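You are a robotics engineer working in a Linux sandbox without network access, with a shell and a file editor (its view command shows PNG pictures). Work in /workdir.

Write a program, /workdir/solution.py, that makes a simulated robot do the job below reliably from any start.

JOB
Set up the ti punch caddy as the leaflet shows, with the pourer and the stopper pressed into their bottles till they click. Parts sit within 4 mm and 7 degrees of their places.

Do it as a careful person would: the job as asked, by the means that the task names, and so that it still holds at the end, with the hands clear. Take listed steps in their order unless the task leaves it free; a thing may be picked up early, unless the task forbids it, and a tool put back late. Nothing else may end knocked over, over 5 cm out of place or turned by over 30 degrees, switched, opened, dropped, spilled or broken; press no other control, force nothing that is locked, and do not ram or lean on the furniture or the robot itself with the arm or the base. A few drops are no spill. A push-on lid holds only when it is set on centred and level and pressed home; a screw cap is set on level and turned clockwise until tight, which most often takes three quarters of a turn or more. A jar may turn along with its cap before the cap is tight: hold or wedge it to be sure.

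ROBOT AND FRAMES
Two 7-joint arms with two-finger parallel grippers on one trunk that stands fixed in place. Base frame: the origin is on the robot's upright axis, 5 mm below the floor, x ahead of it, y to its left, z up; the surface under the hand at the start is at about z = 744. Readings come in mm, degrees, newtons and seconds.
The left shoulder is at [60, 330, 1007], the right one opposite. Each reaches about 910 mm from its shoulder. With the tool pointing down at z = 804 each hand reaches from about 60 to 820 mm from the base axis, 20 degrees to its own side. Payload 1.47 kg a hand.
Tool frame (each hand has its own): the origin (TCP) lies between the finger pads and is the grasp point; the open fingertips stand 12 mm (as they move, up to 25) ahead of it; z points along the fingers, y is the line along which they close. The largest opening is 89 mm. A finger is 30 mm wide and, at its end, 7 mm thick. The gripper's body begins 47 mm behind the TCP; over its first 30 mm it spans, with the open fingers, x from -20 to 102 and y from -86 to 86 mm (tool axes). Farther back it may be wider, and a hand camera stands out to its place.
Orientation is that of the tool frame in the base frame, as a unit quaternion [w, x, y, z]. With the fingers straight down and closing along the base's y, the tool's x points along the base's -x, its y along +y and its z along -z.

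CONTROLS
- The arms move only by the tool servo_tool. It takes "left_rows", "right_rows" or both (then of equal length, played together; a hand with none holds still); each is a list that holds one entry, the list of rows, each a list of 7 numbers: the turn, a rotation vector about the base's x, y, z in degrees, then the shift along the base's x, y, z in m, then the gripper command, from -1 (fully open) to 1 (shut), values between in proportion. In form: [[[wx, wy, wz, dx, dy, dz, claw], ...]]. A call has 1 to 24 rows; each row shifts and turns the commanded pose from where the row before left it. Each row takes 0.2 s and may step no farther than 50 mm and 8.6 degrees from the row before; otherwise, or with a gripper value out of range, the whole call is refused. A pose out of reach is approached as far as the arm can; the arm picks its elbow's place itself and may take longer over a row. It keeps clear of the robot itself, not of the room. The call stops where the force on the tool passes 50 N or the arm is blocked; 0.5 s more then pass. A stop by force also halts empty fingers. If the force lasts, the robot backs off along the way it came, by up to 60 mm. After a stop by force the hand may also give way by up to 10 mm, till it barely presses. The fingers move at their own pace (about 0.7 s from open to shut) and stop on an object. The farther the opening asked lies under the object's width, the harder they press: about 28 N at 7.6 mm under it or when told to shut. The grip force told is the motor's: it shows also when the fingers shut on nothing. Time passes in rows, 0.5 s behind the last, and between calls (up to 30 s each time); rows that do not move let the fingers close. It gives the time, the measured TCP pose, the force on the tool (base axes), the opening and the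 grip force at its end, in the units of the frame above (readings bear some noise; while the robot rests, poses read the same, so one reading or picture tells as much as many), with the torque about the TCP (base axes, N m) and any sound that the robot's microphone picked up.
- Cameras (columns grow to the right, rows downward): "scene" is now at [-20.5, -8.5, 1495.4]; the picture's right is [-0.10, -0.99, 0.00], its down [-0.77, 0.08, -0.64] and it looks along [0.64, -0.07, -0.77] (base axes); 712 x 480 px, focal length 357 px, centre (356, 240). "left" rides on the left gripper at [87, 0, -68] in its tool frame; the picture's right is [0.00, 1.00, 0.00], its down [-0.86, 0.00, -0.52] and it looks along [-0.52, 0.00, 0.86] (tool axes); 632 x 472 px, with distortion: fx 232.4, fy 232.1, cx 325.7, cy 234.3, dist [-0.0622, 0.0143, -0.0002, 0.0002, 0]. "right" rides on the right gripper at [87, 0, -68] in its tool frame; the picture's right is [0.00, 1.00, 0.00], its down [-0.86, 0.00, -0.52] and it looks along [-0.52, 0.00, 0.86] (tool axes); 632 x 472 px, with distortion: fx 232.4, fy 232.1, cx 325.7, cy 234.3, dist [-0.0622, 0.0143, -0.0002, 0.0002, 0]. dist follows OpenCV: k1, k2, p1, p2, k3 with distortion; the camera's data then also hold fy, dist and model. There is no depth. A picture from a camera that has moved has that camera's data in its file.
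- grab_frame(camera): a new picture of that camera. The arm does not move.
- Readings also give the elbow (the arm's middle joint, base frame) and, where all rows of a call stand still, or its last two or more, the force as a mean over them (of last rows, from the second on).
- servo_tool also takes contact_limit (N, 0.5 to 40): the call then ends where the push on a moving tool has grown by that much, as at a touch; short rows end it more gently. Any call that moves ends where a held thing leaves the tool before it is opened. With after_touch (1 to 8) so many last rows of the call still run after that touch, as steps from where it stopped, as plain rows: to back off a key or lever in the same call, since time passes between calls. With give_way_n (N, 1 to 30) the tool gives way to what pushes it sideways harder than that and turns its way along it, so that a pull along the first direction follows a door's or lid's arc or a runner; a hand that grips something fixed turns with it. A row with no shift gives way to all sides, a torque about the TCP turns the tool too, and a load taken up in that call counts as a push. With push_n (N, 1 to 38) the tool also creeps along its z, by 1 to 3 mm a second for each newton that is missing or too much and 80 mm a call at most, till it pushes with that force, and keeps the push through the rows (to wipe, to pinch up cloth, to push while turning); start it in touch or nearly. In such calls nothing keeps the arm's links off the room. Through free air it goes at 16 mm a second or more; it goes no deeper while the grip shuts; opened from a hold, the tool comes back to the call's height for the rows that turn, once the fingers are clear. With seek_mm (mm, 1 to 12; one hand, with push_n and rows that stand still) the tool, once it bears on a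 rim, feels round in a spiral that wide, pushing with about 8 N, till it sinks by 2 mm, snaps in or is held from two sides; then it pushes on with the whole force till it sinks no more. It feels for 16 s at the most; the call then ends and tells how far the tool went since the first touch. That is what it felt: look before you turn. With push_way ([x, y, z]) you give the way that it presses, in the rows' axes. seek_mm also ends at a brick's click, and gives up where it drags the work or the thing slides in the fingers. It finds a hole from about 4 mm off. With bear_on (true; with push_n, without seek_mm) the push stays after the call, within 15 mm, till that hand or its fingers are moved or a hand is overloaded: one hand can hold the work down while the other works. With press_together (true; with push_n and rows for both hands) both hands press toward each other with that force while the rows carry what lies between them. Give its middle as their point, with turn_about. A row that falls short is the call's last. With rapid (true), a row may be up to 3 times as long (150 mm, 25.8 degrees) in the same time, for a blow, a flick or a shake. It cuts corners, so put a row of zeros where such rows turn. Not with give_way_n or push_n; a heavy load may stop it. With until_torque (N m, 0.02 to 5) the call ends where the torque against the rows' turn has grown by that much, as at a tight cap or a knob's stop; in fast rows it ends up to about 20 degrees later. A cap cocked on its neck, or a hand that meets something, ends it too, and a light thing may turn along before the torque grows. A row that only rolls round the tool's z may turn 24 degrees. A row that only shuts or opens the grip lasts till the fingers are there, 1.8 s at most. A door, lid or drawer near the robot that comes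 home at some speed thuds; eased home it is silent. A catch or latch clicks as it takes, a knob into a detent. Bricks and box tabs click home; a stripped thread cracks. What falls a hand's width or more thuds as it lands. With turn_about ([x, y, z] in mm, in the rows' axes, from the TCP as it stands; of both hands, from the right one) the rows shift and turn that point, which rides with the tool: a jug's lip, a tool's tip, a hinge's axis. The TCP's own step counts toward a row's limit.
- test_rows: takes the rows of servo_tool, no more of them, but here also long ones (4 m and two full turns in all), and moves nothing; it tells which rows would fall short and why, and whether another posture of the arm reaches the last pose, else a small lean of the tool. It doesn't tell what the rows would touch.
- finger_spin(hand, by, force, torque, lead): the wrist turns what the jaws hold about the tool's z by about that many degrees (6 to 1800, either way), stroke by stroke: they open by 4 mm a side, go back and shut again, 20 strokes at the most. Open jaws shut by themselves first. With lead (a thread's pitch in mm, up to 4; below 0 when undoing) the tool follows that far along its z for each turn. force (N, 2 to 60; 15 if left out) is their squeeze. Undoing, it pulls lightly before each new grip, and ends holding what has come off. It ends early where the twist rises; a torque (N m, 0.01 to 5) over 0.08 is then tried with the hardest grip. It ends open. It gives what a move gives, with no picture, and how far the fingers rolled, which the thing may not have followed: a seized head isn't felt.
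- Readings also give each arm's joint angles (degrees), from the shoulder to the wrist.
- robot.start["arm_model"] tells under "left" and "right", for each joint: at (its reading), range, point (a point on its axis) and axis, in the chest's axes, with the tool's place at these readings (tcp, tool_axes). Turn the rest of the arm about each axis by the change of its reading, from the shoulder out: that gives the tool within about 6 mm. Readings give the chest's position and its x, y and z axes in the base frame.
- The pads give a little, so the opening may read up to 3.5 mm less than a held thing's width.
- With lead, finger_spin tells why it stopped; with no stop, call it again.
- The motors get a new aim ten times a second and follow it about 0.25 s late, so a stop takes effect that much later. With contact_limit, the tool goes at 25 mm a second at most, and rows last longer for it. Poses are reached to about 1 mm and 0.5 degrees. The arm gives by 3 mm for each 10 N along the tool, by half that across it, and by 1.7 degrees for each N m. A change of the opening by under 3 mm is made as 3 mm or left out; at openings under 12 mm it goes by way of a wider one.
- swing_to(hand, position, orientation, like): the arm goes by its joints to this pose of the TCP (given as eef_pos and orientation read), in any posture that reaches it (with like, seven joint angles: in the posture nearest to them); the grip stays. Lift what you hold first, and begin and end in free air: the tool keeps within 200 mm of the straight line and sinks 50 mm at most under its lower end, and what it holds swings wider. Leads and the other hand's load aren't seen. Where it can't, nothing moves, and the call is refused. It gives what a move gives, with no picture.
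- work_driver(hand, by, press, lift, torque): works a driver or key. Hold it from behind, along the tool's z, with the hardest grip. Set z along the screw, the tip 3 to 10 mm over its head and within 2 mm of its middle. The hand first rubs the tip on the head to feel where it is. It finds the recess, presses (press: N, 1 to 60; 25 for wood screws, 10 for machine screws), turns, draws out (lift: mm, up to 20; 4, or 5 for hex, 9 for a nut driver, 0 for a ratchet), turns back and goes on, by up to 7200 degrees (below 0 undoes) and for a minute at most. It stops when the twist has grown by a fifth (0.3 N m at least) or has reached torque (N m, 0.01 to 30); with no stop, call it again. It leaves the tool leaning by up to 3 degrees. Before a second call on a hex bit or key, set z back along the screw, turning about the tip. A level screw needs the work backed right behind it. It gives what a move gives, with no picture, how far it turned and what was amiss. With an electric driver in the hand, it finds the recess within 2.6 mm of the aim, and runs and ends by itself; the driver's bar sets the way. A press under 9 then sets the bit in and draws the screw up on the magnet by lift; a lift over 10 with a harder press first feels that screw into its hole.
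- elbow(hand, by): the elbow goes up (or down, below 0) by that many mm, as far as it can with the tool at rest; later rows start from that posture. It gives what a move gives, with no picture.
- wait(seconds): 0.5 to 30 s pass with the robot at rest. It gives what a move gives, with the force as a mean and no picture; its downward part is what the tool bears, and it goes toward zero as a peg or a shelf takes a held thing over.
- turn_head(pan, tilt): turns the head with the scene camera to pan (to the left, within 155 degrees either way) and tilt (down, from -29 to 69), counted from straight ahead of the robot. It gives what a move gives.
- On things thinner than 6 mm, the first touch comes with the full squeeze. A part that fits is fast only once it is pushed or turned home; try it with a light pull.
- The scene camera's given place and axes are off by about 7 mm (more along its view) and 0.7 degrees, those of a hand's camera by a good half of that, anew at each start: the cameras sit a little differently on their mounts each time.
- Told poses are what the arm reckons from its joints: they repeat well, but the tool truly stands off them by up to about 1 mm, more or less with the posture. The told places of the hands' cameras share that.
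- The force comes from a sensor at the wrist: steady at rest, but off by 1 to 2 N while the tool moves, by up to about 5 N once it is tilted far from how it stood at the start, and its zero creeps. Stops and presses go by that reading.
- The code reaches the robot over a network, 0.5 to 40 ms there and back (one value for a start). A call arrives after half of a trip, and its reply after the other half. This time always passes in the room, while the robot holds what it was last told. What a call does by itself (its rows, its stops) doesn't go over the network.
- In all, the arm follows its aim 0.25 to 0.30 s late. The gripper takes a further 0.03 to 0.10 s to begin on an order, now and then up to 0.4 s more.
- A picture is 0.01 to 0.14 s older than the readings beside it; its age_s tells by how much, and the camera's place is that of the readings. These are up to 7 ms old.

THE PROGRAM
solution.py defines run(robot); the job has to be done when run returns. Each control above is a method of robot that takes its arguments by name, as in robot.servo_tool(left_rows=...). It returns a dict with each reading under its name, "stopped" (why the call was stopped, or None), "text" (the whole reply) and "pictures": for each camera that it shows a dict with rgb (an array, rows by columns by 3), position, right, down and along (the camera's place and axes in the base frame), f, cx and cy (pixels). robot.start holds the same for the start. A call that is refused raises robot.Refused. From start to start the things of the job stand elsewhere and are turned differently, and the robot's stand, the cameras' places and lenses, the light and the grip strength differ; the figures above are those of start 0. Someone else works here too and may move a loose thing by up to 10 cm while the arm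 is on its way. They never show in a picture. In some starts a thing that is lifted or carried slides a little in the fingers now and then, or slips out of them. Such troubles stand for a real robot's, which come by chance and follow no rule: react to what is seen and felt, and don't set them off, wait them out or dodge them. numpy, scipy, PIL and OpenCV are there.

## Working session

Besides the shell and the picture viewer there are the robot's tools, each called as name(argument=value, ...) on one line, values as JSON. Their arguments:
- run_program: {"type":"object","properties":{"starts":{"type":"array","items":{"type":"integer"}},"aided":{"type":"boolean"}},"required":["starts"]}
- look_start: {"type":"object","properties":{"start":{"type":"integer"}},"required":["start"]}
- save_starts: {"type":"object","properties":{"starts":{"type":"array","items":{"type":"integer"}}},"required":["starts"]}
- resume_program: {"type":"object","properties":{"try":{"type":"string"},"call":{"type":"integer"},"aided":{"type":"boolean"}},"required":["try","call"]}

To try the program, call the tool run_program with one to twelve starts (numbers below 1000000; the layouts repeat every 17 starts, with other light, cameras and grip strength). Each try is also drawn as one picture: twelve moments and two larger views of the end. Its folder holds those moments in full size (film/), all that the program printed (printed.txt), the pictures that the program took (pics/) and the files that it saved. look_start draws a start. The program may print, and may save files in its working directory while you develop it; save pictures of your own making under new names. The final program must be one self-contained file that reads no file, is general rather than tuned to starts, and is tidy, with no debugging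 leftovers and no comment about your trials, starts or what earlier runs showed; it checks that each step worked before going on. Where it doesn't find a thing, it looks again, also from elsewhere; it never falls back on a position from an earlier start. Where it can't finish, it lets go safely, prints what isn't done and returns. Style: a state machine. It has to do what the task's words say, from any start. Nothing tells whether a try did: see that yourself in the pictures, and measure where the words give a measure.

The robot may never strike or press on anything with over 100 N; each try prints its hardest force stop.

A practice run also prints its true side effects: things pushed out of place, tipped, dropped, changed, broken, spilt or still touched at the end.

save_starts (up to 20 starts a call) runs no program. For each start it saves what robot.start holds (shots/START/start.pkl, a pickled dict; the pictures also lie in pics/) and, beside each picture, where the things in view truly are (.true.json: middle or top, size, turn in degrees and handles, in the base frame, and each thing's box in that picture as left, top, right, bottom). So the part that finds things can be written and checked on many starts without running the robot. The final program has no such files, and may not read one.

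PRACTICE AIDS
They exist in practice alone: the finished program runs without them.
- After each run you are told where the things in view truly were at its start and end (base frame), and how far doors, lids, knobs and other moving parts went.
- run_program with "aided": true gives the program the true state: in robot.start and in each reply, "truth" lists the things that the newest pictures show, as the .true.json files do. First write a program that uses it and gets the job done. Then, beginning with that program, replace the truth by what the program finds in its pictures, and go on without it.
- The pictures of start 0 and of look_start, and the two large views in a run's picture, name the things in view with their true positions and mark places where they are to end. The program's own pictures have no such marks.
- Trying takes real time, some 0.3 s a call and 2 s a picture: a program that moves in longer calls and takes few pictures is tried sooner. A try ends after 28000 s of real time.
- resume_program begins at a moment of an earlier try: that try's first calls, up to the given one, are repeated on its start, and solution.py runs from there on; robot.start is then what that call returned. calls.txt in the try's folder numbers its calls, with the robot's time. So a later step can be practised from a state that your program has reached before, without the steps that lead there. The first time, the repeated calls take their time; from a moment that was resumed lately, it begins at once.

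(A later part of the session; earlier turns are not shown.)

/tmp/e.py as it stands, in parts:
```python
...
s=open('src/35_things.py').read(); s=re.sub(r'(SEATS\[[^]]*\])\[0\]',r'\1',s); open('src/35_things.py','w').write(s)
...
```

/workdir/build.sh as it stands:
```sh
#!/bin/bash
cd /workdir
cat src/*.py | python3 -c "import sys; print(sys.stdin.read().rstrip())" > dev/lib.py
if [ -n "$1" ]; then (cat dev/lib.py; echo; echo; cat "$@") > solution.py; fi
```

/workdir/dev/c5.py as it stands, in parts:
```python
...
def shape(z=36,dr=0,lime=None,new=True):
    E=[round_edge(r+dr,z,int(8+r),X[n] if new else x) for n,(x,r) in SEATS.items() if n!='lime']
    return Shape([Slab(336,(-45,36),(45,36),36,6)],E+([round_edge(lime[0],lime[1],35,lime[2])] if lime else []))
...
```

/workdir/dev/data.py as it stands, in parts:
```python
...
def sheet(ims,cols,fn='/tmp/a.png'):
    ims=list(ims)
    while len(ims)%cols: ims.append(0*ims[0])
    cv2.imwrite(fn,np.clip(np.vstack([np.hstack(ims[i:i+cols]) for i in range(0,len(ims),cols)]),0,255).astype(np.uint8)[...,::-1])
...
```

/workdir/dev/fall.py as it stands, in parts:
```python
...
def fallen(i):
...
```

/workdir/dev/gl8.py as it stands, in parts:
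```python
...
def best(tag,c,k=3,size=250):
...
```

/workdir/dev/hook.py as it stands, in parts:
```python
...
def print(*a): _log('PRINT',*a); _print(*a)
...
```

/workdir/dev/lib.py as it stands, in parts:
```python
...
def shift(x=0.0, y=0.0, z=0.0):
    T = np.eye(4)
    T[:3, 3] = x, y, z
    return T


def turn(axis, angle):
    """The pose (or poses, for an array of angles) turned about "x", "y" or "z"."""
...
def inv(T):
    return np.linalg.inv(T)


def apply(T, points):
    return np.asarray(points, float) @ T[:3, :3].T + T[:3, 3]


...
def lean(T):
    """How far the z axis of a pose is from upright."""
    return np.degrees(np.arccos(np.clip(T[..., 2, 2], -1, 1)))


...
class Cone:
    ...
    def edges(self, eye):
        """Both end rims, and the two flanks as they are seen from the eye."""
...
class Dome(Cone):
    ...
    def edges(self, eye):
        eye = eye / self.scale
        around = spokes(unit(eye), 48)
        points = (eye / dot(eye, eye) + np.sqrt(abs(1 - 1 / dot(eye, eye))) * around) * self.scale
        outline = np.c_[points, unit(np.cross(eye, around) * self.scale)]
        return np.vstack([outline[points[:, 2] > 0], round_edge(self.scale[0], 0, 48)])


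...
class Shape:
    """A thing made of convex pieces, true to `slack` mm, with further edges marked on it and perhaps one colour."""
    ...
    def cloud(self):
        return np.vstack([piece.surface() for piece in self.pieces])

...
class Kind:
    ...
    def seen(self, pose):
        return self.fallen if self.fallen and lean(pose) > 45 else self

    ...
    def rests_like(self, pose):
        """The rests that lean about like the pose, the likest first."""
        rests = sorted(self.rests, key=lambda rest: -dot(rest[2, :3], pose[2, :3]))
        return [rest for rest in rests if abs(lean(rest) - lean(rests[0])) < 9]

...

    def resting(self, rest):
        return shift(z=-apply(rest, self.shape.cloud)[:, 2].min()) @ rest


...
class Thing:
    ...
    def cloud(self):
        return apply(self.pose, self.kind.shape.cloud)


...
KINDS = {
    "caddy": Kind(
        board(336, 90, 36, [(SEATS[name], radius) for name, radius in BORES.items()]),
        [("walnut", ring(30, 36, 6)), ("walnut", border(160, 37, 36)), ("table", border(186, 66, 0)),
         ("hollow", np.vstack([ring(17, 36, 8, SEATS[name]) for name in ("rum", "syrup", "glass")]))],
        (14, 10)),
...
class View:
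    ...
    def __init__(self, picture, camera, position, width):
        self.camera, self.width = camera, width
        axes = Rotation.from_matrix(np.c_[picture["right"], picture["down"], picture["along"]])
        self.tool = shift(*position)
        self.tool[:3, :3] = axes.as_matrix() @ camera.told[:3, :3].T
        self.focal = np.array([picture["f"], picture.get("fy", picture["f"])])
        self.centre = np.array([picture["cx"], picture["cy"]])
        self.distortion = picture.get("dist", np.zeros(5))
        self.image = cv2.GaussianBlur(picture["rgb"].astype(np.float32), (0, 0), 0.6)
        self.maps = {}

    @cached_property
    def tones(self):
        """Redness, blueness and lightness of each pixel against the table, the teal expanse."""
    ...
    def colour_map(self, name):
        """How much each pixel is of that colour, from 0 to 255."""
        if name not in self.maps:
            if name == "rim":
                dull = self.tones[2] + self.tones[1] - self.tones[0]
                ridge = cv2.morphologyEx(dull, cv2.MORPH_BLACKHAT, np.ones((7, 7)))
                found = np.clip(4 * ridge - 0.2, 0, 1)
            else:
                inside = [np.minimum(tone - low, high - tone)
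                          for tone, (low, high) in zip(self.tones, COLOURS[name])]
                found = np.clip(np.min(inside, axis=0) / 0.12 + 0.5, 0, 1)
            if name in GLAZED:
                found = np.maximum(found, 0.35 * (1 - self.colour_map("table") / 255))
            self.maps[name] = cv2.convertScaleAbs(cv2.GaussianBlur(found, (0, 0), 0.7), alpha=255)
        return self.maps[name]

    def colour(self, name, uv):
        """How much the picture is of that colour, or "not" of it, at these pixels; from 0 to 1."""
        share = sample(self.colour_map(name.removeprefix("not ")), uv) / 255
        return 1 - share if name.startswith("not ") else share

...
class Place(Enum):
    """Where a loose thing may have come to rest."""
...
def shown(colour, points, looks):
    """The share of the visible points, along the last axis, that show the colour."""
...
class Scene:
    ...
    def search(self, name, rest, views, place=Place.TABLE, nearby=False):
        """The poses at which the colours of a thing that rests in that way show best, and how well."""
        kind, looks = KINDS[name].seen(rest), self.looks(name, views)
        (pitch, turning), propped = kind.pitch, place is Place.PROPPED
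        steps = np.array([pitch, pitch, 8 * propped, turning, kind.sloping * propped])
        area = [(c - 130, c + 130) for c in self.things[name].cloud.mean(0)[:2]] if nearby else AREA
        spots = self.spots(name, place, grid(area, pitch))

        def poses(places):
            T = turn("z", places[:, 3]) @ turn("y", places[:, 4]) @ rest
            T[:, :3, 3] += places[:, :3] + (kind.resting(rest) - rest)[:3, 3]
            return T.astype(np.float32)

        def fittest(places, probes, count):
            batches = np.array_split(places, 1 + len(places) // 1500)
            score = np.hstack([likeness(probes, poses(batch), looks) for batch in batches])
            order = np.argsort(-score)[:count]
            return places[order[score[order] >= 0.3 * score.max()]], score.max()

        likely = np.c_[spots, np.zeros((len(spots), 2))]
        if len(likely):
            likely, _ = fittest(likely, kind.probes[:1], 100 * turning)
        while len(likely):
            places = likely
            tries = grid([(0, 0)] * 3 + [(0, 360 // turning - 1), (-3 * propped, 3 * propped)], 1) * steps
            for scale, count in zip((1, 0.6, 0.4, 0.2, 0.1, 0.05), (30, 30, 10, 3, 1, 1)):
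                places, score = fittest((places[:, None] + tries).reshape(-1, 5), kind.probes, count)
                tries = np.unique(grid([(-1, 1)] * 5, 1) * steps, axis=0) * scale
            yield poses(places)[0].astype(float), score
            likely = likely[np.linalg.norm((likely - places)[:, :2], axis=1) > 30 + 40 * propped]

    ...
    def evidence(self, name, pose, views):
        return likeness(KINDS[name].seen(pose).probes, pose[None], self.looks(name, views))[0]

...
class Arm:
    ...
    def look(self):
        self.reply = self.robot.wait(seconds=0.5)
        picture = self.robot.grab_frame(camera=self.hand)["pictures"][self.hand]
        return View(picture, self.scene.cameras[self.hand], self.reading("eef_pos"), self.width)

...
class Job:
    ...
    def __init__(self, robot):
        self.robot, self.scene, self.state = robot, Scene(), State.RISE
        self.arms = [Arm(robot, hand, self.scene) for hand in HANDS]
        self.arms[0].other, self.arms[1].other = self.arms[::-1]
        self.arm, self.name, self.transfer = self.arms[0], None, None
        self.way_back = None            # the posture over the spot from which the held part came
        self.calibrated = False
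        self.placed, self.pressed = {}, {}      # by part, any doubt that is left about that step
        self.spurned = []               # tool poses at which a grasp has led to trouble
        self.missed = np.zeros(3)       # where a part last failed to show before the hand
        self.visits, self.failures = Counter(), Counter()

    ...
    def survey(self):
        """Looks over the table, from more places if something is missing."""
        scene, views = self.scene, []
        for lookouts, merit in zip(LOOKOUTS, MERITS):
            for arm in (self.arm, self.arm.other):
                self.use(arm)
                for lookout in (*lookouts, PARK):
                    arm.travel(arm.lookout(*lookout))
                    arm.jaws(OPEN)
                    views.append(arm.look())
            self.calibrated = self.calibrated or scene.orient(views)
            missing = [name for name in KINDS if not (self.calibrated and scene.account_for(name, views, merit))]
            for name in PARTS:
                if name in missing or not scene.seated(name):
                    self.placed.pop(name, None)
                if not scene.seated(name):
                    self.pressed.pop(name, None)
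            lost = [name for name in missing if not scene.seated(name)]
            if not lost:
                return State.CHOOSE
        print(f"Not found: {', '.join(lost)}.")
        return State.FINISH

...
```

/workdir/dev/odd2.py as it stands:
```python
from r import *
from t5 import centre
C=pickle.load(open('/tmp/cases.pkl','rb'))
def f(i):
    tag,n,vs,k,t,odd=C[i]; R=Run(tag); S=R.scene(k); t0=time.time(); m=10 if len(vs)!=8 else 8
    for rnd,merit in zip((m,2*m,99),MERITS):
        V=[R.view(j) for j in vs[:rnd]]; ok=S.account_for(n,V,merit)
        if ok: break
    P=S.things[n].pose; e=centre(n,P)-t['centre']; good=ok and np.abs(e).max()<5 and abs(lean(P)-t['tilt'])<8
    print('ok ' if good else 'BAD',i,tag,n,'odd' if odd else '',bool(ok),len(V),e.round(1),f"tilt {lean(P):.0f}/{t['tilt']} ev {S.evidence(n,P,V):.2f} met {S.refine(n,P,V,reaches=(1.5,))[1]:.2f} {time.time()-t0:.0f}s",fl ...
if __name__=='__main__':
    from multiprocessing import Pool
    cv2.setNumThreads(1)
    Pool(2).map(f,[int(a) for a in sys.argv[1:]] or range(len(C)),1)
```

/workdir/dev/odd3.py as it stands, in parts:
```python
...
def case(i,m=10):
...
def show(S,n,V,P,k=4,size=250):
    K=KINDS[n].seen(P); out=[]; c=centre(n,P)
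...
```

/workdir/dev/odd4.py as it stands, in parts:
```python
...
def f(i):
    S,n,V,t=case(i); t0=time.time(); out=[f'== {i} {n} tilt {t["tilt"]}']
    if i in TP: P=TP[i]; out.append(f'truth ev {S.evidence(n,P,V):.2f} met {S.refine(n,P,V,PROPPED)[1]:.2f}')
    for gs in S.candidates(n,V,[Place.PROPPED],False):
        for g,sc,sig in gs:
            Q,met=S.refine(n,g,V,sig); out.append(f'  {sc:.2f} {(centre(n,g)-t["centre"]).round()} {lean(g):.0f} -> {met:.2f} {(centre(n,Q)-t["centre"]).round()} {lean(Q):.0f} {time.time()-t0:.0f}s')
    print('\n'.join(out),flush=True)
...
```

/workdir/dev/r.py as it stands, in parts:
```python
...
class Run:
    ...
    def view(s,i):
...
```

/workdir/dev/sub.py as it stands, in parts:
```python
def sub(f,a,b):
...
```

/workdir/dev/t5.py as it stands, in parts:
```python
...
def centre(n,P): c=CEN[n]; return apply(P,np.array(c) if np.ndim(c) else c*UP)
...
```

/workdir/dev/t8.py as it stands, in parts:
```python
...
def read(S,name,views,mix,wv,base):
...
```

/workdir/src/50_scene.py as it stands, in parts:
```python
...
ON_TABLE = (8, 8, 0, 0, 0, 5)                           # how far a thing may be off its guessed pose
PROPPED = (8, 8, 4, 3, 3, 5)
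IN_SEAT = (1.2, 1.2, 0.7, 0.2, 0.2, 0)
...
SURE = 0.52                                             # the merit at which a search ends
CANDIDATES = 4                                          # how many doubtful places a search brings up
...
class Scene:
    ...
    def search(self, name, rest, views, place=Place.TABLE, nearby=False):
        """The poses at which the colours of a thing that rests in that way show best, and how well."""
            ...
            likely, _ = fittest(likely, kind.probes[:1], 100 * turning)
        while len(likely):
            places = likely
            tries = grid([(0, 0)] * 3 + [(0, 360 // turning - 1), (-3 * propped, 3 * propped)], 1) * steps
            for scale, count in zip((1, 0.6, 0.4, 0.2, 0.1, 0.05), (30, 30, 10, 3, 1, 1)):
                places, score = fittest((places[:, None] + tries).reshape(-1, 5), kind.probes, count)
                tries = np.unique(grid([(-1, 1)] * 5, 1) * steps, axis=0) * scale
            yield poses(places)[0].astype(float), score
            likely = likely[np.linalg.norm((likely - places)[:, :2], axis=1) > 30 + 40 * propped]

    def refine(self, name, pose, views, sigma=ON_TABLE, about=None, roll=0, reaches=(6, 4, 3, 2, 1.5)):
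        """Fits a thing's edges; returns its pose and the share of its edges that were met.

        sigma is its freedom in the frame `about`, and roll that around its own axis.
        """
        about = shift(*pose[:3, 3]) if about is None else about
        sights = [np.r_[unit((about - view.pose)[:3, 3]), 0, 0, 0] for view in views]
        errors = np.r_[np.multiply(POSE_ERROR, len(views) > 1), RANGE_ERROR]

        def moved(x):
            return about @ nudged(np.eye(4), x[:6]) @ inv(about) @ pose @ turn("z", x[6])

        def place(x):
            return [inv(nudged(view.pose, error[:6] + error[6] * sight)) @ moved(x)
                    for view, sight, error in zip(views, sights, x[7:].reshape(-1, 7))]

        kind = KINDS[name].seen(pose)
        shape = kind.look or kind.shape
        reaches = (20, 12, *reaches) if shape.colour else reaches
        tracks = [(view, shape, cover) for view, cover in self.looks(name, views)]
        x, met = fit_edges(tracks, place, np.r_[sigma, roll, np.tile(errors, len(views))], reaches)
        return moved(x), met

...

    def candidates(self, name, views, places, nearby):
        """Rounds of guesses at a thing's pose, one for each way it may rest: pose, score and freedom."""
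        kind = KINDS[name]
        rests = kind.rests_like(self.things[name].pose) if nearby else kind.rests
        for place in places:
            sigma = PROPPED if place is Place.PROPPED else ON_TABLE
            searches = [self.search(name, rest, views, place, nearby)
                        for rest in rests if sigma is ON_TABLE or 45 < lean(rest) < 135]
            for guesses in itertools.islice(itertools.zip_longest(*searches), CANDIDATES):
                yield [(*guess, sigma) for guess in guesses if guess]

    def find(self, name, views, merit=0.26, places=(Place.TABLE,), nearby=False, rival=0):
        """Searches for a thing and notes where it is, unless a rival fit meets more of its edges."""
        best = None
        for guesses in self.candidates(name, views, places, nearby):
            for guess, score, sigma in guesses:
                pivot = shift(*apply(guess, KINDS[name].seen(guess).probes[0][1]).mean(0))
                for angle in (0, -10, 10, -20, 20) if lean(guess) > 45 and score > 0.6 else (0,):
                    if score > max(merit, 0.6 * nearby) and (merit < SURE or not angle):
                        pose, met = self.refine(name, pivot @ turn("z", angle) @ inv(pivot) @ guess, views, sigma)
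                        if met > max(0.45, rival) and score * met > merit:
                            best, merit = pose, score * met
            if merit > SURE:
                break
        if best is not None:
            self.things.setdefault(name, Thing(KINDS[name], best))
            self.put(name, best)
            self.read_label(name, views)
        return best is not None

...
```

```bash
cd /workdir && cat dev/r.py | head -80; sed -n 1,200p src/30_shapes.py; cat dev/sub.py
```

```text
from data import *
from PIL import Image
class Run:
    def __init__(s,tag):
        s.d=sorted(glob.glob(f'/workdir/runs/*{tag}' if '_' in tag else f'/workdir/runs/*_start{tag}'))[-1]
        s.V,s.F,s.M,s.table,s.outline,s.final,s.replies=pickle.load(open(s.d+'/log.pkl','rb'))
        s.files=[f for f in sorted(glob.glob(s.d+'/pics/*.png'),key=lambda f:int(f.split('/')[-1].split('_')[0])) if '/000_' not in f and 'scene' not in f]
        s.C={h:Camera() for h in HANDS}
        for h in HANDS: s.C[h].mount=s.M[h]
    @lru_cache(24)
    def view(s,i):
        h,p,pos,w,truth,n=s.V[i]; p=dict(p,rgb=np.array(Image.open(s.files[i]).convert('RGB')))
        v=View(p,s.C[h],pos,w); v.truth=truth; v.index=i; return v
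    def scene(s,k=None):
        S=Scene(); S.cameras,S.table,S.outline=s.C,s.table,s.outline
        S.things={n:Thing(KINDS[n],p) for n,p in (s.final if k is None else s.F[k][6]).items()}
        return S
    def crops(s,k,size=260,last=3,pose=None):
        name,p0,vi,a,kw,res,_=s.F[k]; S=s.scene(k); out=[]; P=res[0] if pose is None else pose
        for i in vi[-last:]:
            v=s.view(i); e=(KINDS[name].look or KINDS[name].shape).edges(apply(inv(P),v.pose[:3,3])); W=apply(P,e[:,:3])
            ok=v.sees(W,v.cover(S.others(name))); uv=v.project(W[ok] if ok.sum()>3 else W)
            im=crop(v,uv,size,sc=min(5,size/(np.ptp(np.clip(v.project(W),0,632),axis=0).max()+30))); cv2.putText(im,f'{k} {name} v{i}',(3,14),0,.45,(255,255,255)); out.append(im)
        return out
if __name__=='__main__':
    ims=[]
    for a in sys.argv[1:]:
        tag,ks=a.split(':'); R=Run(tag)
        for k in ks.split(','): ims+=[R.view(int(k[1:])).image] if k[0]=='v' else R.crops(int(k))
    sheet(ims,min(len(ims),5 if ims[0].shape[0]<400 else 2))
# ------------------------------------------------------------------ shapes

def box(x, y, z):
    """A solid for gap(): centre, half sizes, and the rounding of its upright edges."""
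    limits = np.sort([x, y, z])
    return np.r_[limits.mean(1), np.ptp(limits, axis=1) / 2, 0]


def cylinder(radius, z):
    return np.r_[box((-radius, radius), (-radius, radius), z)[:6], radius]


def corners(solid):
    if solid[6]:
        return np.vstack([ring(solid[6], solid[2] + s * solid[5], 12) for s in (-1, 1)])
    return solid[:3] + solid[3:6] * np.array(list(itertools.product((-1, 1), repeat=3)))


def gap(solids, points):
    """Distance from each point to each solid; negative inside."""
    d = np.abs(points[:, None] - solids[:, :3]) - solids[:, 3:6]
    x, y, z = d[..., 0] + solids[:, 6], d[..., 1] + solids[:, 6], d[..., 2]

    def outside(a, b):
        return np.hypot(np.maximum(a, 0), np.maximum(b, 0)) + np.minimum(np.maximum(a, b), 0)

    return outside(outside(x, y) - solids[:, 6], z)


def straight_edge(a, b, count):
    return np.c_[line(a, b, count, 0.08), np.tile(unit(np.subtract(b, a)), (count, 1))]


def round_edge(radius, z, count, x=0.0):
    return np.c_[ring(radius, z, count, x), np.cross(UP, ring(1, 0, count))]


def spokes(axis, count):
    u = unit(np.cross([0.1, 1, 0], axis))
    return ring(1, 0, count)[:, :2] @ [u, np.cross(axis, u)]


class Cone:
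    """A round piece from a to b, each a point or a height on the z axis; weight is that of its flanks in a fit."""

    def __init__(self, a, b, radius_a, radius_b=None, weight=1):
        self.weight = weight
        self.a, self.b = (np.array(p, float) if np.ndim(p) else p * UP for p in (a, b))
        self.radii = radius_a, radius_a if radius_b is None else radius_b
        self.length, self.axis = np.linalg.norm(self.b - self.a), unit(self.b - self.a)
        self.spokes = spokes(self.axis, 24 if radius_a > 5 else 8)
        self.hull = np.vstack([self.section(0), self.section(1)])

    def section(self, t):
        return self.a + t * (self.b - self.a) + np.interp(t, (0, 1), self.radii) * self.spokes

    def surface(self):
        pitch, skip = (12, 1) if self.radii[0] > 15 else (5, 2)
        steps = np.linspace(0, 1, 2 + int(self.length / pitch))
        return np.vstack([self.section(t)[::skip] for t in steps])

    def edges(self, eye):
        """Both end rims, and the two flanks as they are seen from the eye."""
        (ra, rb), height = self.radii, dot(eye - self.a, self.axis)
        toward = eye - self.a - height * self.axis
        c = (ra + (rb - ra) * height / self.length) / (np.linalg.norm(toward) + 1e-9)
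        found = [np.c_[self.hull, np.tile(np.cross(self.axis, self.spokes), (2, 1))]]
        for side in (-1, 1) if abs(c) < 1 else ():
            out = c * unit(toward) + side * np.sqrt(1 - c * c) * np.cross(self.axis, unit(toward))
            found.append(straight_edge(self.a + ra * out, self.b + rb * out,
                                       int(2 * self.weight * self.length ** 0.6)))
        return np.vstack(found)


class Dome(Cone):
    """Half an ellipsoid on its flat side."""

    def __init__(self, radius, height):
        super().__init__(0, height, radius)
        self.scale = np.array([radius, radius, height])
        self.hull = np.vstack([ring(np.cos(a), np.sin(a), 24) for a in np.linspace(0, 1.4, 7)]) * self.scale

    def surface(self):
        return self.hull

    def edges(self, eye):
        eye = eye / self.scale
        around = spokes(unit(eye), 48)
        points = (eye / dot(eye, eye) + np.sqrt(abs(1 - 1 / dot(eye, eye))) * around) * self.scale
        outline = np.c_[points, unit(np.cross(eye, around) * self.scale)]
        return np.vstack([outline[points[:, 2] > 0], round_edge(self.scale[0], 0, 48)])


class Slab:
    """A board `length` long in x, with its top face from a to b (each y, z)."""

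    def __init__(self, length, a, b, depth, pitch):
        self.top = np.array([(-length / 2, *a), (length / 2, *a), (length / 2, *b), (-length / 2, *b)])
        self.hull = np.vstack([self.top, self.top - depth * UP])
        self.depth, self.pitch = depth, pitch

    def sides(self):
        for a, b in zip(self.top, np.roll(self.top, -1, axis=0)):
            yield a, b, 2 + int(np.linalg.norm(b - a) / self.pitch)

    def surface(self):
        (a, b, n), (_, c, m), _, _ = self.sides()
        face = line(a, b, n // 2)[:, None] + line(0 * b, c - b, m // 2)
        rim = np.vstack([line(*side) for side in self.sides()])
        drops = np.linspace(0, self.depth, round(1.2 + self.depth / 12))
        return np.vstack([face.reshape(-1, 3)] + [rim - drop * UP for drop in drops])

    def edges(self, eye):
        return np.vstack([straight_edge(*side) for side in self.sides()])


class Shape:
    """A thing made of convex pieces, true to `slack` mm, with further edges marked on it and perhaps one colour."""

    def __init__(self, pieces, marks=(), colour=None, slack=0.5):
        self.pieces, self.marks, self.colour, self.slack = pieces, list(marks), colour, slack

    @cached_property
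    def cloud(self):
        return np.vstack([piece.surface() for piece in self.pieces])

    @cached_property
    def solids(self):
        return np.array([box(*zip(p.hull.min(0), p.hull.max(0))) if p.b[:2].any()
                         else cylinder(max(p.radii), (p.a[2], p.b[2])) for p in self.pieces])

    def edges(self, eye):
        """Rows of point and direction: the marks, and the outline as seen from the eye."""
        along = unit(-eye)
        right = unit(np.cross(along, [0.3, 0.5, 0.8]))
        axes = np.c_[right, np.cross(along, right), along]

        def flat(points):
            p = (points - eye) @ axes
            return (p[:, :2] * np.linalg.norm(eye) / np.maximum(p[:, 2:], 1)).astype(np.float32)

        hulls = [cv2.convexHull(flat(piece.hull)) for piece in self.pieces]
        found = list(self.marks)
        for piece, hull in zip(self.pieces, hulls):
            back = ((piece.hull - eye) @ along).max() + 1
            found = [mark[[depth < back or cv2.pointPolygonTest(hull, p, False) < 0 for depth, p in
                           zip((mark[:, :3] - eye) @ along, flat(mark[:, :3]).tolist())]] for mark in found]
        for piece, own in zip(self.pieces, hulls):
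            edge = piece.edges(eye)
            found.append(edge[[all(cv2.pointPolygonTest(hull, p, True) < (0.05 if hull is own else 0.2)
                                   for hull in hulls) or isinstance(piece, Slab)
                               for p in flat(edge[:, :3]).tolist()]])
        return np.vstack(found)


def fingertip(width):
    """How far the fingertips stand ahead of the TCP at that opening."""
    return np.interp(width, (15, 25, 40, 50, 60, 70, 80, 89),
                     (24.5, 24.4, 23.6, 22.4, 20.7, 18.3, 15.2, 11.7))


@lru_cache(64)
def gripper(width):
    """The hand's solids in the tool frame; the first four are the fingers."""
    tip, y = fingertip(width), width / 2
    steps = ((15.5, y, y + 7, 0, 15), (15.5, y, y + 14, 15, 48), (18, y + 3, y + 24, 42, 62),
             (16, 14, 54 + 0.36 * width, 60, 95))
    solids = [box((-x, x), (s * inner, s * outer), (tip - back, tip - front))
              for x, inner, outer, front, back in steps for s in (-1, 1)]
    return np.array(solids + [
        box((-24, 27), (-54, 54), (-80, -47)), box((-38, 38), (-54, 54), (-175, -80)),
        box((-55, -30), (-18, 18), (-118, -80)), box((68, 108), (-22, 22), (-104, -61)),
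        box((35, 90), (-20, 20), (-128, -92))])


def finger_edges(width):
    """The edges of the hand that its own camera sees."""
    tip, edges = fingertip(width), [straight_edge((27.1, -20, -47), (27.1, 20, -47), 14)]
    for s in (-1, 1):
        y = s * (width / 2 + 0.1)
        outer = s * (width / 2 + 7.05)
        edges += [straight_edge((-9, y, tip), (9, y, tip), 10),
                  straight_edge((-14.9, y, tip - 9), (-14.9, y, tip - 37), 14),
                  straight_edge((15.7, y + 3 * s, tip - 1.3), (15.7, y + 6 * s, tip - 1.3), 4),
                  straight_edge((15.7, outer, tip - 3), (15.7, outer, tip - 15), 8)]
    return Shape([], edges)


def sub(f,a,b):
    import glob
    f=glob.glob(f'/workdir/src/{f}*')[0] if '/' not in f else f
    s=open(f).read(); assert s.count(a)==1,(f,a,s.count(a)); open(f,'w').write(s.replace(a,b))
```

```bash
cd /workdir && export OMP_NUM_THREADS=1 OPENBLAS_NUM_THREADS=1 && PYTHONPATH=dev python - <<'E'
from sub import sub
sub('40','''        self.maps = {}

''','''        self.maps = {}
        self.earlier = None     # the view from the same place before anything was moved

''')
sub('40','''            else:
                inside = [np''','''            elif name == "new":
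                change = np.linalg.norm(np.dstack(self.tones - self.earlier.tones) * (1, 1, 0.4), axis=2)
                found = np.clip(change / 0.1 - 0.8, 0, 1) * (1 - self.colour_map("table") / 255)
                found = cv2.morphologyEx(found, cv2.MORPH_OPEN, np.ones((3, 3)))
            else:
                inside = [np''')
sub('35','''    def resting(self, rest):''','''    @cached_property
    def traces(self):
        """Its probes where the table need not be behind it: its own colours, and the change to the picture."""
        skin = self.shape.cloud
        inner = skin[np.linspace(0, len(skin) - 1, 23).astype(int)] * (0.8, 0.8, 1)
        own = [(colour, points) for colour, points in self.probes if colour.split()[0] not in ("not", "table")]
        return [("new", self.probes[0][1]), ("new", inner), *own]

    def resting(self, rest):''')
sub('50','''        kind, looks = KINDS[name].seen(rest), self.looks(name, views)
        (pitch, turning), propped = kind.pitch, place is Place.PROPPED
''','''        kind, propped = KINDS[name].seen(rest), place is Place.PROPPED
        looks = self.looks(name, [view for view in views if view.earlier or not propped])
        (pitch, turning), probes = kind.pitch, kind.traces if propped else kind.probes
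''')
sub('50','fittest(likely, kind.probes[:1]','fittest(likely, probes[:1]')
sub('50','.reshape(-1, 5), kind.probes, count)','.reshape(-1, 5), probes, count)')
sub('dev/r.py','v.index=i; return v','''v.index=i
        same=[j for j in range(10) if s.V[j][0]==h and np.linalg.norm(np.subtract(s.V[j][2],pos))<5]
        if i>=10 and same: v.earlier=s.view(same[0])
        return v''')
sub('dev/r.py','lru_cache(24)','lru_cache(48)')
sub('dev/odd4.py',"truth ev {S.evidence(n,P,V):.2f}","truth {[round(float(shown(c,apply(P,p),S.looks(n,[v for v in V if v.earlier]))),2) for c,p in KINDS[n].seen(P).traces]} {sum(bool(v.earlier) for v in V)}")
E
./build.sh; cd dev && timeout 560 python odd4.py 59 61 8 54 39 58 49
```

```text
<class 'dict'> [7, 8, 9, 30, 38, 40, 42, 43, 50, 55, 59, 54, 61]
== 59 rum tilt 66
truth [1.0, 0.93, 0.99, 0.93] 10 met 0.50
  0.98 [-1.  6. -3.] 62 -> 0.50 [1. 1. 1.] 66 5s
  0.95 [-6. 12. -3.] 121 -> 0.26 [-1.  7. -1.] 111 7s
  0.86 [ 26. -28. -25.] 95 -> 0.19 [ 23. -22. -25.] 96 9s
  0.68 [  16. -100.  -13.] 73 -> 0.16 [  19. -106.   -8.] 74 11s
== 61 syrup tilt 122
truth [1.0, 0.97, 0.94, 0.65] 10 met 0.54
  0.99 [11.  1. -4.] 57 -> 0.33 [12.  4. -3.] 64 5s
  0.99 [-2.  3. -1.] 123 -> 0.54 [ 2. -0. -1.] 123 8s
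  0.65 [-54.  56.  -2.] 80 -> 0.32 [-55.  67.  -7.] 84 10s
  0.66 [-35. -44.  -3.] 63 -> 0.07 [-35. -64. -13.] 70 12s
== 8 rum tilt 83
truth [0.98, 0.9, 0.88, 0.81] 10 met 0.55
  0.94 [ 3. -6. -7.] 68 -> 0.54 [ 2.  0. -3.] 82 3s
  0.87 [  3. -22.  -2.] 93 -> 0.22 [  8. -28.   1.] 97 5s
  0.50 [ 91. -69.   3.] 88 -> 0.31 [109. -67.  -9.] 89 6s
  0.48 [155. -27.  13.] 66 -> 0.24 [160. -23.   9.] 66 7s
== 54 syrup tilt 113
truth [1.0, 0.94, 0.9, 0.83] 10 met 0.43
  0.95 [-2. -4. -2.] 100 -> 0.45 [4. 2. 1.] 112 4s
  0.89 [ 3.  1. -8.] 69 -> 0.29 [ 3. -4. -1.] 70 6s
  0.84 [46. -1. 13.] 87 -> 0.14 [49. -4. 17.] 83 7s
  0.67 [ 54. -46.   8.] 64 -> 0.18 [ 49. -32.  15.] 64 8s
== 58 stopper tilt 45
  0.97 [-2.  1.  3.] 75 -> 0.73 [-0.  1.  1.] 61 6s
  0.39 [ 91. 198.  -3.] 176 -> 0.43 [ 90. 201.  -2.] 178 10s
  0.40 [ 33. 111.   5.] 57 -> 0.34 [ 27. 107.   1.] 57 13s
  0.42 [ 16. 183.  -7.] 143 -> 0.43 [ 15. 178.   2.] 141 16s
== 49 glass tilt 53
  0.74 [ 1.  1. -3.] 110 -> 0.43 [ 1.  1. -4.] 110 6s
  0.65 [ -8.  18. -10.] 123 -> 0.34 [-10.  16. -11.] 124 9s
  0.58 [-50. 227. -40.] 84 -> 0.49 [-53. 223. -44.] 86 11s
  0.59 [-38. 123.   3.] 81 -> 0.24 [-41. 121.  -1.] 78 12s
== 39 pourer tilt 50
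  0.80 [-10.  -1. -10.] 9 -> 0.57 [ -9.  -3. -13.] 21 14s
  0.80 [ -4.  -0. -15.] 17 -> 0.72 [  1.   2. -17.] 18 14s
  0.47 [ 84. 262.  -9.] 176 -> 0.43 [ 89. 270. -12.] 174 23s
  0.45 [ 93. 261.  -3.] 148 -> 0.45 [ 96. 260.   0.] 146 23s
  0.35 [136. 301.   5.] 11 -> 0.00 [136. 301.   5.] 11 30s
  0.35 [122. 311.  -6.] 52 -> 0.12 [157. 322.  -5.] 52 30s
  0.34 [192.  70.  -1.] 69 -> 0.46 [188.  77.   2.] 68 36s
  0.32 [158. -19. -17.] 90 -> 0.98 [156. -17. -24.] 88 37s
```

```bash
cd /workdir && export OMP_NUM_THREADS=1 OPENBLAS_NUM_THREADS=1 && sed -i 's/^PROPPED = (8, 8, 4, 3, 3, 5)/PROPPED = (8, 8, 5, 8, 8, 8)/' src/50_scene.py && ./build.sh && cd dev && cat > odd5.py <<'E'
from odd3 import *
def f(i):
    S,n,V,t=case(i); best=(0,None)
    for gs in S.candidates(n,V,[Place.PROPPED],False):
        for g,sc,sig in gs:
            Q,met=S.refine(n,g,V,sig,roll=15*(n=='pourer'))
            if sc*met>best[0]: best=(sc*met,Q,sc,met)
    Q=best[1]; print(i,n,best[2:],(centre(n,Q)-t['centre']).round(),lean(Q).round(),t,flush=True)
    return show(S,n,V,Q,5)
if __name__=='__main__':
    from multiprocessing import Pool
    cv2.setNumThreads(1)
    sheet(sum(Pool(2).map(f,[int(a) for a in sys.argv[1:]],1),[]),5)
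E
python odd5.py 39 49 58 59; grep -n "def sheet" -A8 data.py
```

```text
49 glass (np.float64(0.7402108756661646), np.float64(0.437984496124031)) [ 1.  1. -4.] 110.0 {'name': 'small punch glass', 'centre': [761.0, 31.0, 793.0], 'size': [56.0, 56.0, 70.0], 'yaw': -105.0, 'tilt': 53, 'foot_top_z': [741.0, 846.0]}
58 stopper (np.float64(0.9731614771371245), np.float64(0.8944954128440367)) [ 1.  0. -2.] 44.0 {'name': 'syrup stopper', 'centre': [579.0, -53.0, 784.0], 'size': [24.0, 24.0, 29.0], 'yaw': 103.0, 'tilt': 45, 'foot_top_z': [765.0, 803.0]}
39 pourer (np.float64(0.7998701315118271), np.float64(0.7345132743362832)) [  1.   1. -17.] 17.0 {'name': 'rum pourer', 'centre': [516.0, 23.0, 772.0], 'size': [28.0, 26.0, 80.0], 'yaw': 48.0, 'tilt': 50, 'foot_top_z': [732.0, 811.0]}
59 rum (np.float64(0.9812990678231043), np.float64(0.5079787234042553)) [2. 1. 0.] 66.0 {'name': 'small rum bottle', 'centre': [692.0, 236.0, 788.0], 'size': [52.0, 52.0, 170.0], 'yaw': 9.0, 'tilt': 66, 'foot_top_z': [720.0, 856.0]}
10:def sheet(ims,cols,fn='/tmp/a.png'):
11-    ims=list(ims)
12-    while len(ims)%cols: ims.append(0*ims[0])
13-    cv2.imwrite(fn,np.clip(np.vstack([np.hstack(ims[i:i+cols]) for i in range(0,len(ims),cols)]),0,255).astype(np.uint8)[...,::-1])
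14-def crop(v,uv,size=200,sc=None,dots=True):
15-    c=(uv.min(0)+uv.max(0))/2; sc=sc or min(5,size/(np.ptp(uv,axis=0).max()+16))
16-    im=cv2.warpAffine(v.image,np.array([[sc,0,size/2-c[0]*sc],[0,sc,size/2-c[1]*sc]]),(size,size),flags=cv2.INTER_CUBIC)
17-    if dots:
18-        for u in np.clip((uv-c)*sc+size/2,0,size-1).round().astype(int): im[u[1],u[0]]=(0,255,255)
```

View /tmp/a.png

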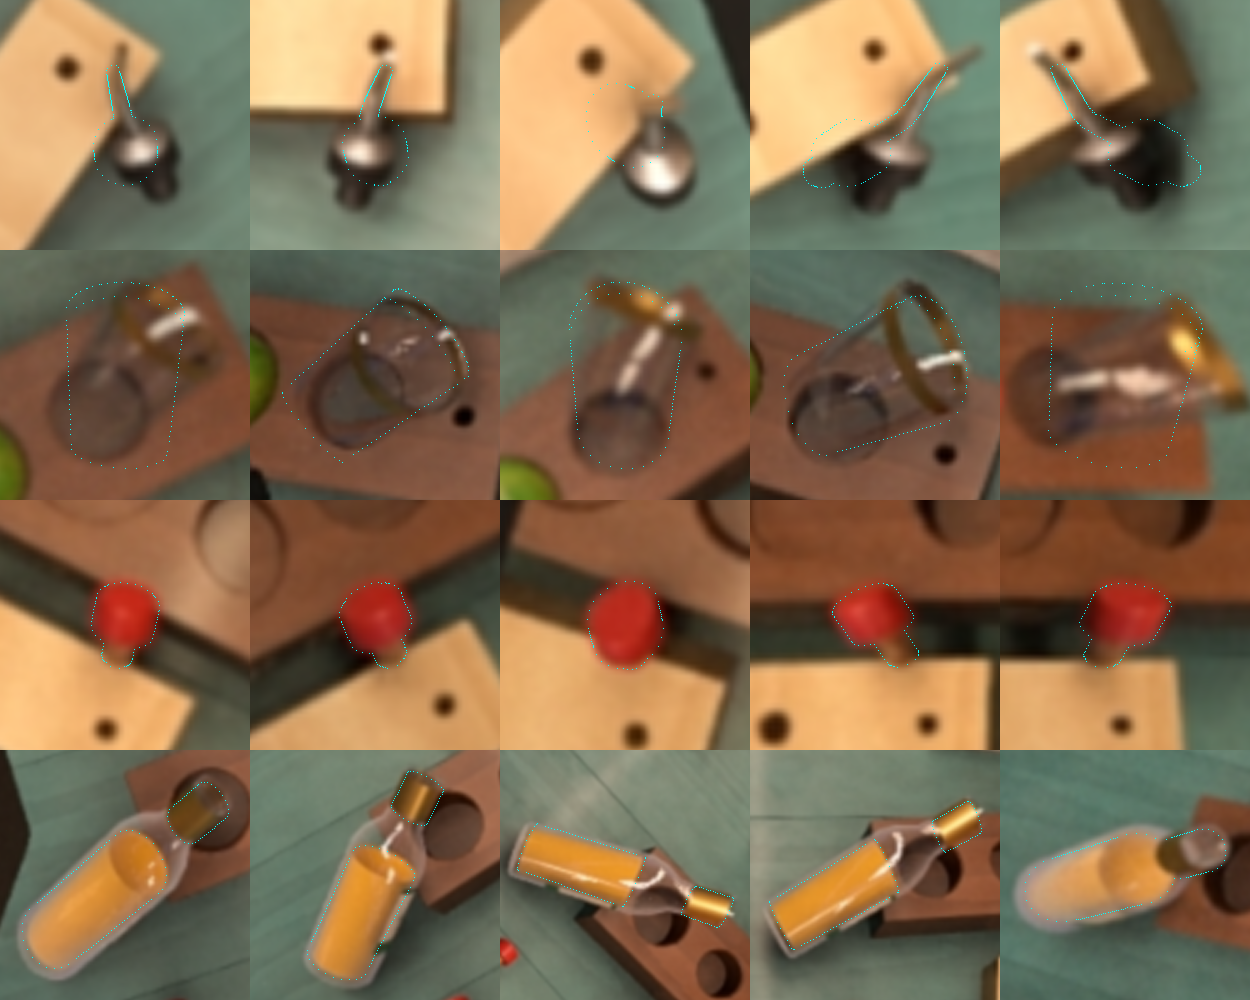

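```bash
cd /workdir && export OMP_NUM_THREADS=1 OPENBLAS_NUM_THREADS=1 && PYTHONPATH=dev python - <<'E'
from sub import sub
sub('35','''        return [("new", self.probes[0][1]), ("new", inner), *own]
''','''        return [("new", points) for _, points in own] + [("new", inner), *own]
''')
sub('35','if colour.split()[0] not in ("not", "table")]','if ("not" in colour) == ("table" in colour)]')
sub('50','''            return T.astype(np.float32)
''','''            if propped:
                T[:, 2, 3] = np.maximum(T[:, 2, 3], self.table - (T[:, 2, :3] @ kind.shape.cloud.T).min(1))
            return T.astype(np.float32)
''')
E
./build.sh; cd dev && python odd5.py 39 49 58 59 61 8 54
```

```text
49 glass (np.float64(0.7637946361241833), np.float64(0.43940886699507387)) [-2.  0. -1.] 127.0 {'name': 'small punch glass', 'centre': [761.0, 31.0, 793.0], 'size': [56.0, 56.0, 70.0], 'yaw': -105.0, 'tilt': 53, 'foot_top_z': [741.0, 846.0]}
58 stopper (np.float64(0.9656255776317603), np.float64(0.9205607476635514)) [ 1.  0. -2.] 43.0 {'name': 'syrup stopper', 'centre': [579.0, -53.0, 784.0], 'size': [24.0, 24.0, 29.0], 'yaw': 103.0, 'tilt': 45, 'foot_top_z': [765.0, 803.0]}
39 pourer (np.float64(0.704853475427306), np.float64(0.7713598074608905)) [1. 0. 0.] 47.0 {'name': 'rum pourer', 'centre': [516.0, 23.0, 772.0], 'size': [28.0, 26.0, 80.0], 'yaw': 48.0, 'tilt': 50, 'foot_top_z': [732.0, 811.0]}
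59 rum (np.float64(0.9865133352722681), np.float64(0.5075287865367581)) [2. 1. 0.] 66.0 {'name': 'small rum bottle', 'centre': [692.0, 236.0, 788.0], 'size': [52.0, 52.0, 170.0], 'yaw': 9.0, 'tilt': 66, 'foot_top_z': [720.0, 856.0]}
8 rum (np.float64(0.8849313968745418), np.float64(0.2294921875)) [  8. -28.   1.] 97.0 {'name': 'small rum bottle', 'centre': [609.0, 160.0, 769.0], 'size': [52.0, 52.0, 170.0], 'yaw': 3.0, 'tilt': 83, 'foot_top_z': [730.0, 809.0]}
61 syrup (np.float64(0.9889362462496006), np.float64(0.548431105047749)) [ 1. -2.  1.] 122.0 {'name': 'small syrup bottle', 'centre': [800.0, 71.0, 773.0], 'size': [42.0, 42.0, 125.0], 'yaw': -22.0, 'tilt': 122, 'foot_top_z': [718.0, 827.0]}
54 syrup (np.float64(0.9713450319975513), np.float64(0.4381918819188192)) [ 3.  3. -1.] 114.0 {'name': 'small syrup bottle', 'centre': [661.0, 136.0, 780.0], 'size': [42.0, 42.0, 125.0], 'yaw': -146.0, 'tilt': 113, 'foot_top_z': [733.0, 828.0]}
```

```bash
cd /workdir/dev && export OMP_NUM_THREADS=1 OPENBLAS_NUM_THREADS=1 && cat > odd6.py <<'E'
from odd3 import *
def f(i):
    S,n,V,t=case(i); t0=time.time(); out=[f'== {i} {n} tilt {t["tilt"]}']; L=KINDS[n].fallen.look
    for gs in itertools.islice(S.candidates(n,V,[Place.PROPPED],False),3):
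        for g,sc,sig in gs:
            o=f'  {sc:.2f} {(centre(n,g)-t["centre"]).round()} {lean(g):.0f}'
            for col in ('warm',None):
                L.colour=col
                Q,met=S.refine(n,g,V,sig); o+=f' -> {met:.2f} {(centre(n,Q)-t["centre"]).round()} {lean(Q):.0f}'
            L.colour='warm'; Q,_=S.refine(n,g,V,sig); L.colour=None; Q,met=S.refine(n,Q,V,sig); o+=f' -> {met:.2f} {(centre(n,Q)-t["centre"]).round()} {lean(Q):.0f}'
            out.append(o)
    print('\n'.join(out),flush=True)
if __name__=='__main__':
    from multiprocessing import Pool
    cv2.setNumThreads(1)
    Pool(2).map(f,[int(a) for a in sys.argv[1:]],1)
E
python odd6.py 59 61 8 54
```

```text
== 59 rum tilt 66
  0.99 [-2.  5.  0.] 67 -> 0.51 [2. 1. 0.] 66 -> 0.69 [3. 2. 0.] 67 -> 0.70 [3. 2. 0.] 67
  0.96 [-7. 12. -3.] 120 -> 0.24 [ 0.  7. -2.] 110 -> 0.44 [-3.  8. -3.] 120 -> 0.42 [-0.  6. -2.] 110
  0.86 [ 22. -22. -18.] 85 -> 0.22 [ 26. -30. -19.] 86 -> 0.35 [ 24. -25. -18.] 87 -> 0.35 [ 26. -30. -19.] 87
== 61 syrup tilt 122
  0.99 [-2.  4.  2.] 123 -> 0.55 [ 1. -2.  1.] 122 -> 0.72 [-5.  2.  4.] 121 -> 0.68 [-0. -4.  3.] 122
  0.88 [-2. -8.  5.] 74 -> 0.36 [-2.  1.  1.] 67 -> 0.41 [-2. -6.  4.] 75 -> 0.52 [-4.  2. -1.] 65
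  0.55 [-45. -59.  -5.] 74 -> 0.19 [-46. -57.   5.] 71 -> 0.37 [-45. -61.  -4.] 75 -> 0.34 [-46. -58.   6.] 70
== 8 rum tilt 83
  0.88 [  4. -19.  -3.] 92 -> 0.23 [  8. -28.   1.] 97 -> 0.42 [  2. -21.  -2.] 91 -> 0.37 [  6. -26.   3.] 96
  0.48 [ 86. -69.  -1.] 93 -> 0.18 [ 76. -65. -10.] 87 -> 0.26 [ 85. -71.  -0.] 90 -> 0.34 [ 76. -66.  -9.] 87
  0.37 [135. -32.  25.] 81 -> 0.16 [136. -23.  15.] 61 -> 0.27 [136. -31.  27.] 85 -> 0.40 [137. -21.  11.] 59
== 54 syrup tilt 113
  0.97 [-2. -4. -2.] 100 -> 0.44 [ 3.  3. -1.] 114 -> 0.69 [ 0. -1. -2.] 112 -> 0.69 [3. 1. 0.] 113
  0.90 [-3. -1. -3.] 80 -> 0.30 [ 1. -2. -7.] 64 -> 0.46 [ 0. -3. -3.] 78 -> 0.53 [ 1. -2. -7.] 63
  0.84 [42. 19.  1.] 99 -> 0.20 [56. 31. -5.] 99 -> 0.28 [38. 21. -4.] 92 -> 0.38 [54. 30. -5.] 98
```

```bash
cd /workdir && export OMP_NUM_THREADS=1 OPENBLAS_NUM_THREADS=1 && PYTHONPATH=dev python - <<'E'
from sub import sub
sub('50','> 30 + 40 * propped]','> 30]')
sub('50','''        reaches = (20, 12, *reaches) if''','''        if sigma is PROPPED:        # the boards behind it are of its own colour
            shape = Shape(shape.pieces, shape.marks, slack=shape.slack)
        reaches = (20, 12, *reaches) if''')
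s=open('src/50_scene.py').read()
a=s.index('    def candidates('); b=s.index('        if best is not None:\n            self.things.setdefault')
s=s[:a]+'''    def candidates(self, name, views, place, nearby):
        """Rounds of guesses at a thing's pose, one for each way it may rest in that place, with their scores."""
        rests = KINDS[name].rests_like(self.things[name].pose) if nearby else KINDS[name].rests
        if place is Place.PROPPED:
            views = [view for view in views if view.earlier]
            rests = [rest for rest in rests if views and 45 < lean(rest) < 135]
        searches = [self.search(name, rest, views, place, nearby) for rest in rests]
        for guesses in itertools.islice(itertools.zip_longest(*searches), CANDIDATES):
            yield filter(None, guesses)

    def find(self, name, views, merit=0.26, places=(Place.TABLE,), nearby=False, rival=0):
        """Searches for a thing and notes where it is, unless a rival fit meets more of its edges."""
        best = None
        for place in places:
            sigma, trust = (PROPPED, 0.8) if place is Place.PROPPED else (ON_TABLE, 1)
            for guesses in self.candidates(name, views, place, nearby):
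                for guess, score in guesses:
                    pivot = shift(*apply(guess, KINDS[name].seen(guess).probes[0][1]).mean(0))
                    for angle in (0, -10, 10, -20, 20) if lean(guess) > 45 and score > 0.6 else (0,):
                        if trust * score > max(merit, 0.6 * nearby) and (merit < SURE or not angle):
                            pose, met = self.refine(name, pivot @ turn("z", angle) @ inv(pivot) @ guess, views, sigma)
                            if met > max(0.45, rival) and trust * score * met > merit:
                                best, merit = pose, trust * score * met
                if merit > SURE:
                    break
'''+s[b:]
open('src/50_scene.py','w').write(s)
sub('50','''        kind, propped = KINDS[name].seen(rest), place is Place.PROPPED
        looks = self.looks(name, [view for view in views if view.earlier or not propped])
''','''        kind, looks, propped = KINDS[name].seen(rest), self.looks(name, views), place is Place.PROPPED
''')
sub('80','''                    views.append(arm.look())
            self.calibrated''','''                    views.append(arm.look())
                    views[-1].earlier = self.first_views.get((arm, lookout))
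                    self.first_views.setdefault((arm, lookout), views[-1])
            self.calibrated''')
sub('80','''        self.calibrated = False
''','''        self.calibrated = False
        self.first_views = {}           # by arm and lookout
''')
E
./build.sh; cd dev && (timeout 3000 python odd2.py > /tmp/odd2.txt 2>&1 &) ; sleep 560; cat /tmp/odd2.txt
```

```text
ok  0 028_start16 stopper  True 8 [ 2.9  1.  -0.5] tilt 90/90 ev 0.84 met 0.86 8s
ok  2 030_start33 stopper  True 8 [ 0.4  0.2 -1.3] tilt 90/90 ev 0.93 met 0.85 8s
ok  1 030_start33 pourer  True 8 [ 0.9  0.3 -1.4] tilt 90/90 ev 0.81 met 0.83 19s
ok  4 033_start102 pourer odd True 8 [-0.1  1.1  0.2] tilt 0/0 ev 0.41 met 0.79 1s
ok  3 033_start102 pourer  True 8 [ 2.5  1.4 -0.3] tilt 90/90 ev 0.87 met 0.85 19s
ok  6 033_start116 lime odd True 8 [ 1.4 -1.2 -2.2] tilt 0/7 ev 0.98 met 0.68 1s
ok  5 033_start106 pourer  True 8 [ 1.1  0.8 -1. ] tilt 90/90 ev 0.85 met 0.87 18s
ok  7 035_start120 rum  True 10 [ 0.6 -0.3  1.5] tilt 90/91 ev 0.96 met 0.72 12s
ok  8 035_start124 rum odd True 10 [-0.2 -1.5 -2.5] tilt 87/83 ev 0.78 met 0.36 83s
ok  10 036_start103 glass  True 10 [-0.2  1.5 -0.7] tilt 0/0 ev 0.80 met 0.83 11s
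ok  11 036_start116 lime  True 10 [ 1.1  0.8 -0.5] tilt 0/0 ev 0.99 met 1.00 2s
ok  12 036_start116 stick  True 10 [2.3 1.6 0.2] tilt 87/87 ev 0.87 met 0.84 24s
ok  13 036_start50 lime odd True 10 [-1.6 -1.3 -0.6] tilt 0/0 ev 0.99 met 0.96 1s
ok  14 041_start101 lime  True 10 [ 1.1  1.1 -0.3] tilt 0/0 ev 0.98 met 0.98 2s
ok  15 041_start101 lime odd True 10 [ 1.   1.3 -0.3] tilt 0/0 ev 0.99 met 0.76 1s
ok  16 041_start349 lime  True 10 [0.6 1.1 0.2] tilt 0/0 ev 0.99 met 1.00 2s
ok  17 041_start377 lime  True 10 [ 2.  -0.2 -0.7] tilt 0/0 ev 0.98 met 1.00 2s
ok  18 041_start377 lime odd True 10 [-1.3 -2.1 -3.4] tilt 0/7 ev 0.93 met 0.89 1s
ok  19 042_start102 lime odd True 10 [-1.3  0.   0.2] tilt 0/0 ev 0.99 met 0.80 1s
ok  20 042_start102 lime  True 10 [ 0.   0.5 -0.1] tilt 0/0 ev 0.99 met 1.00 2s
ok  21 042_start102 lime odd True 10 [ 0.5 -0.5 -1.7] tilt 0/6 ev 0.97 met 0.82 1s
ok  22 042_start102 lime  True 10 [ 0.4  1.  -0.1] tilt 0/0 ev 0.99 met 1.00 2s
ok  23 042_start377 lime odd True 10 [ 0.7  0.3 -0.6] tilt 0/0 ev 0.99 met 0.75 1s
ok  24 042_start377 lime  True 10 [ 2.  -0.2 -0.8] tilt 0/0 ev 1.00 met 1.00 2s
ok  9 035_start135 rum  True 10 [3.4 1.1 1.1] tilt 90/91 ev 0.66 met 0.43 149s
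ok  25 043_start343 stick  True 10 [ 0.9  0.5 -1.3] tilt 87/87 ev 0.89 met 0.90 23s
ok  27 043_start354 rum  True 10 [ 0.6  1.2 -1.5] tilt 0/0 ev 0.70 met 0.87 12s
ok  26 043_start351 stick  True 10 [ 0.4  1.3 -1.6] tilt 87/87 ev 0.92 met 0.88 23s
ok  29 043_start384 lime odd True 10 [1.  1.5 1.9] tilt 0/0 ev 1.00 met 0.82 3s
ok  28 043_start384 stopper  True 10 [ 1.5 -0.7 -1.2] tilt 90/90 ev 0.86 met 0.87 9s
ok  30 047_start11 rum  True 10 [ 0.4 -0.5  0.7] tilt 90/91 ev 0.91 met 0.64 7s
ok  31 047_start11 pourer  True 10 [ 1.8 -1.3 -2.5] tilt 90/89 ev 0.79 met 0.72 24s
ok  32 047_start11 pourer  True 10 [ 0.1 -1.5 -1.5] tilt 90/90 ev 0.86 met 0.70 23s
ok  33 047_start11 syrup  True 10 [ 1.2 -0.7 -2.2] tilt 0/0 ev 0.80 met 0.84 12s
BAD 35 047_start11 lime odd True 10 [20.2 -1.  -6.3] tilt 0/0 ev 0.58 met 0.65 1s
ok  34 047_start11 stopper  True 10 [ 0.9 -1.  -1.4] tilt 90/90 ev 0.85 met 0.89 9s
ok  36 047_start11 glass  True 10 [ 0.7 -1.  -1.2] tilt 0/0 ev 0.77 met 0.76 12s
ok  38 047_start12 rum  True 10 [ 0.8 -1.   1.4] tilt 90/91 ev 0.79 met 0.67 9s
ok  37 047_start11 stick  True 10 [ 1.2 -0.1 -1.4] tilt 87/87 ev 0.92 met 0.90 24s
ok  40 047_start2 rum  True 10 [ 0.7  0.8 -0.3] tilt 90/89 ev 0.87 met 0.74 7s
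ok  41 047_start2 pourer  True 10 [ 1.6  2.5 -0.4] tilt 90/90 ev 0.74 met 0.76 23s
BAD 42 047_start3 rum  True 10 [1.2 1.1 6.4] tilt 91/90 ev 0.72 met 0.48 45s
ok  43 047_start4 rum  True 10 [0.7 0.3 1.3] tilt 90/91 ev 0.93 met 0.55 8s
ok  44 047_start4 pourer  True 10 [ 1.5  1.6 -1.9] tilt 90/90 ev 0.84 met 0.82 23s
ok  45 047_start4 syrup  True 10 [ 0.1  0.3 -1.6] tilt 0/0 ev 0.76 met 0.81 7s
ok  46 047_start4 stopper  True 10 [ 0.1  0.  -0.8] tilt 90/90 ev 0.86 met 0.76 10s
ok  47 047_start4 lime  True 10 [ 0.4  0.4 -1.6] tilt 0/0 ev 1.00 met 1.00 2s
ok  48 047_start4 lime odd True 10 [ 2.6  0.7 -1.7] tilt 0/0 ev 0.99 met 0.76 1s
```

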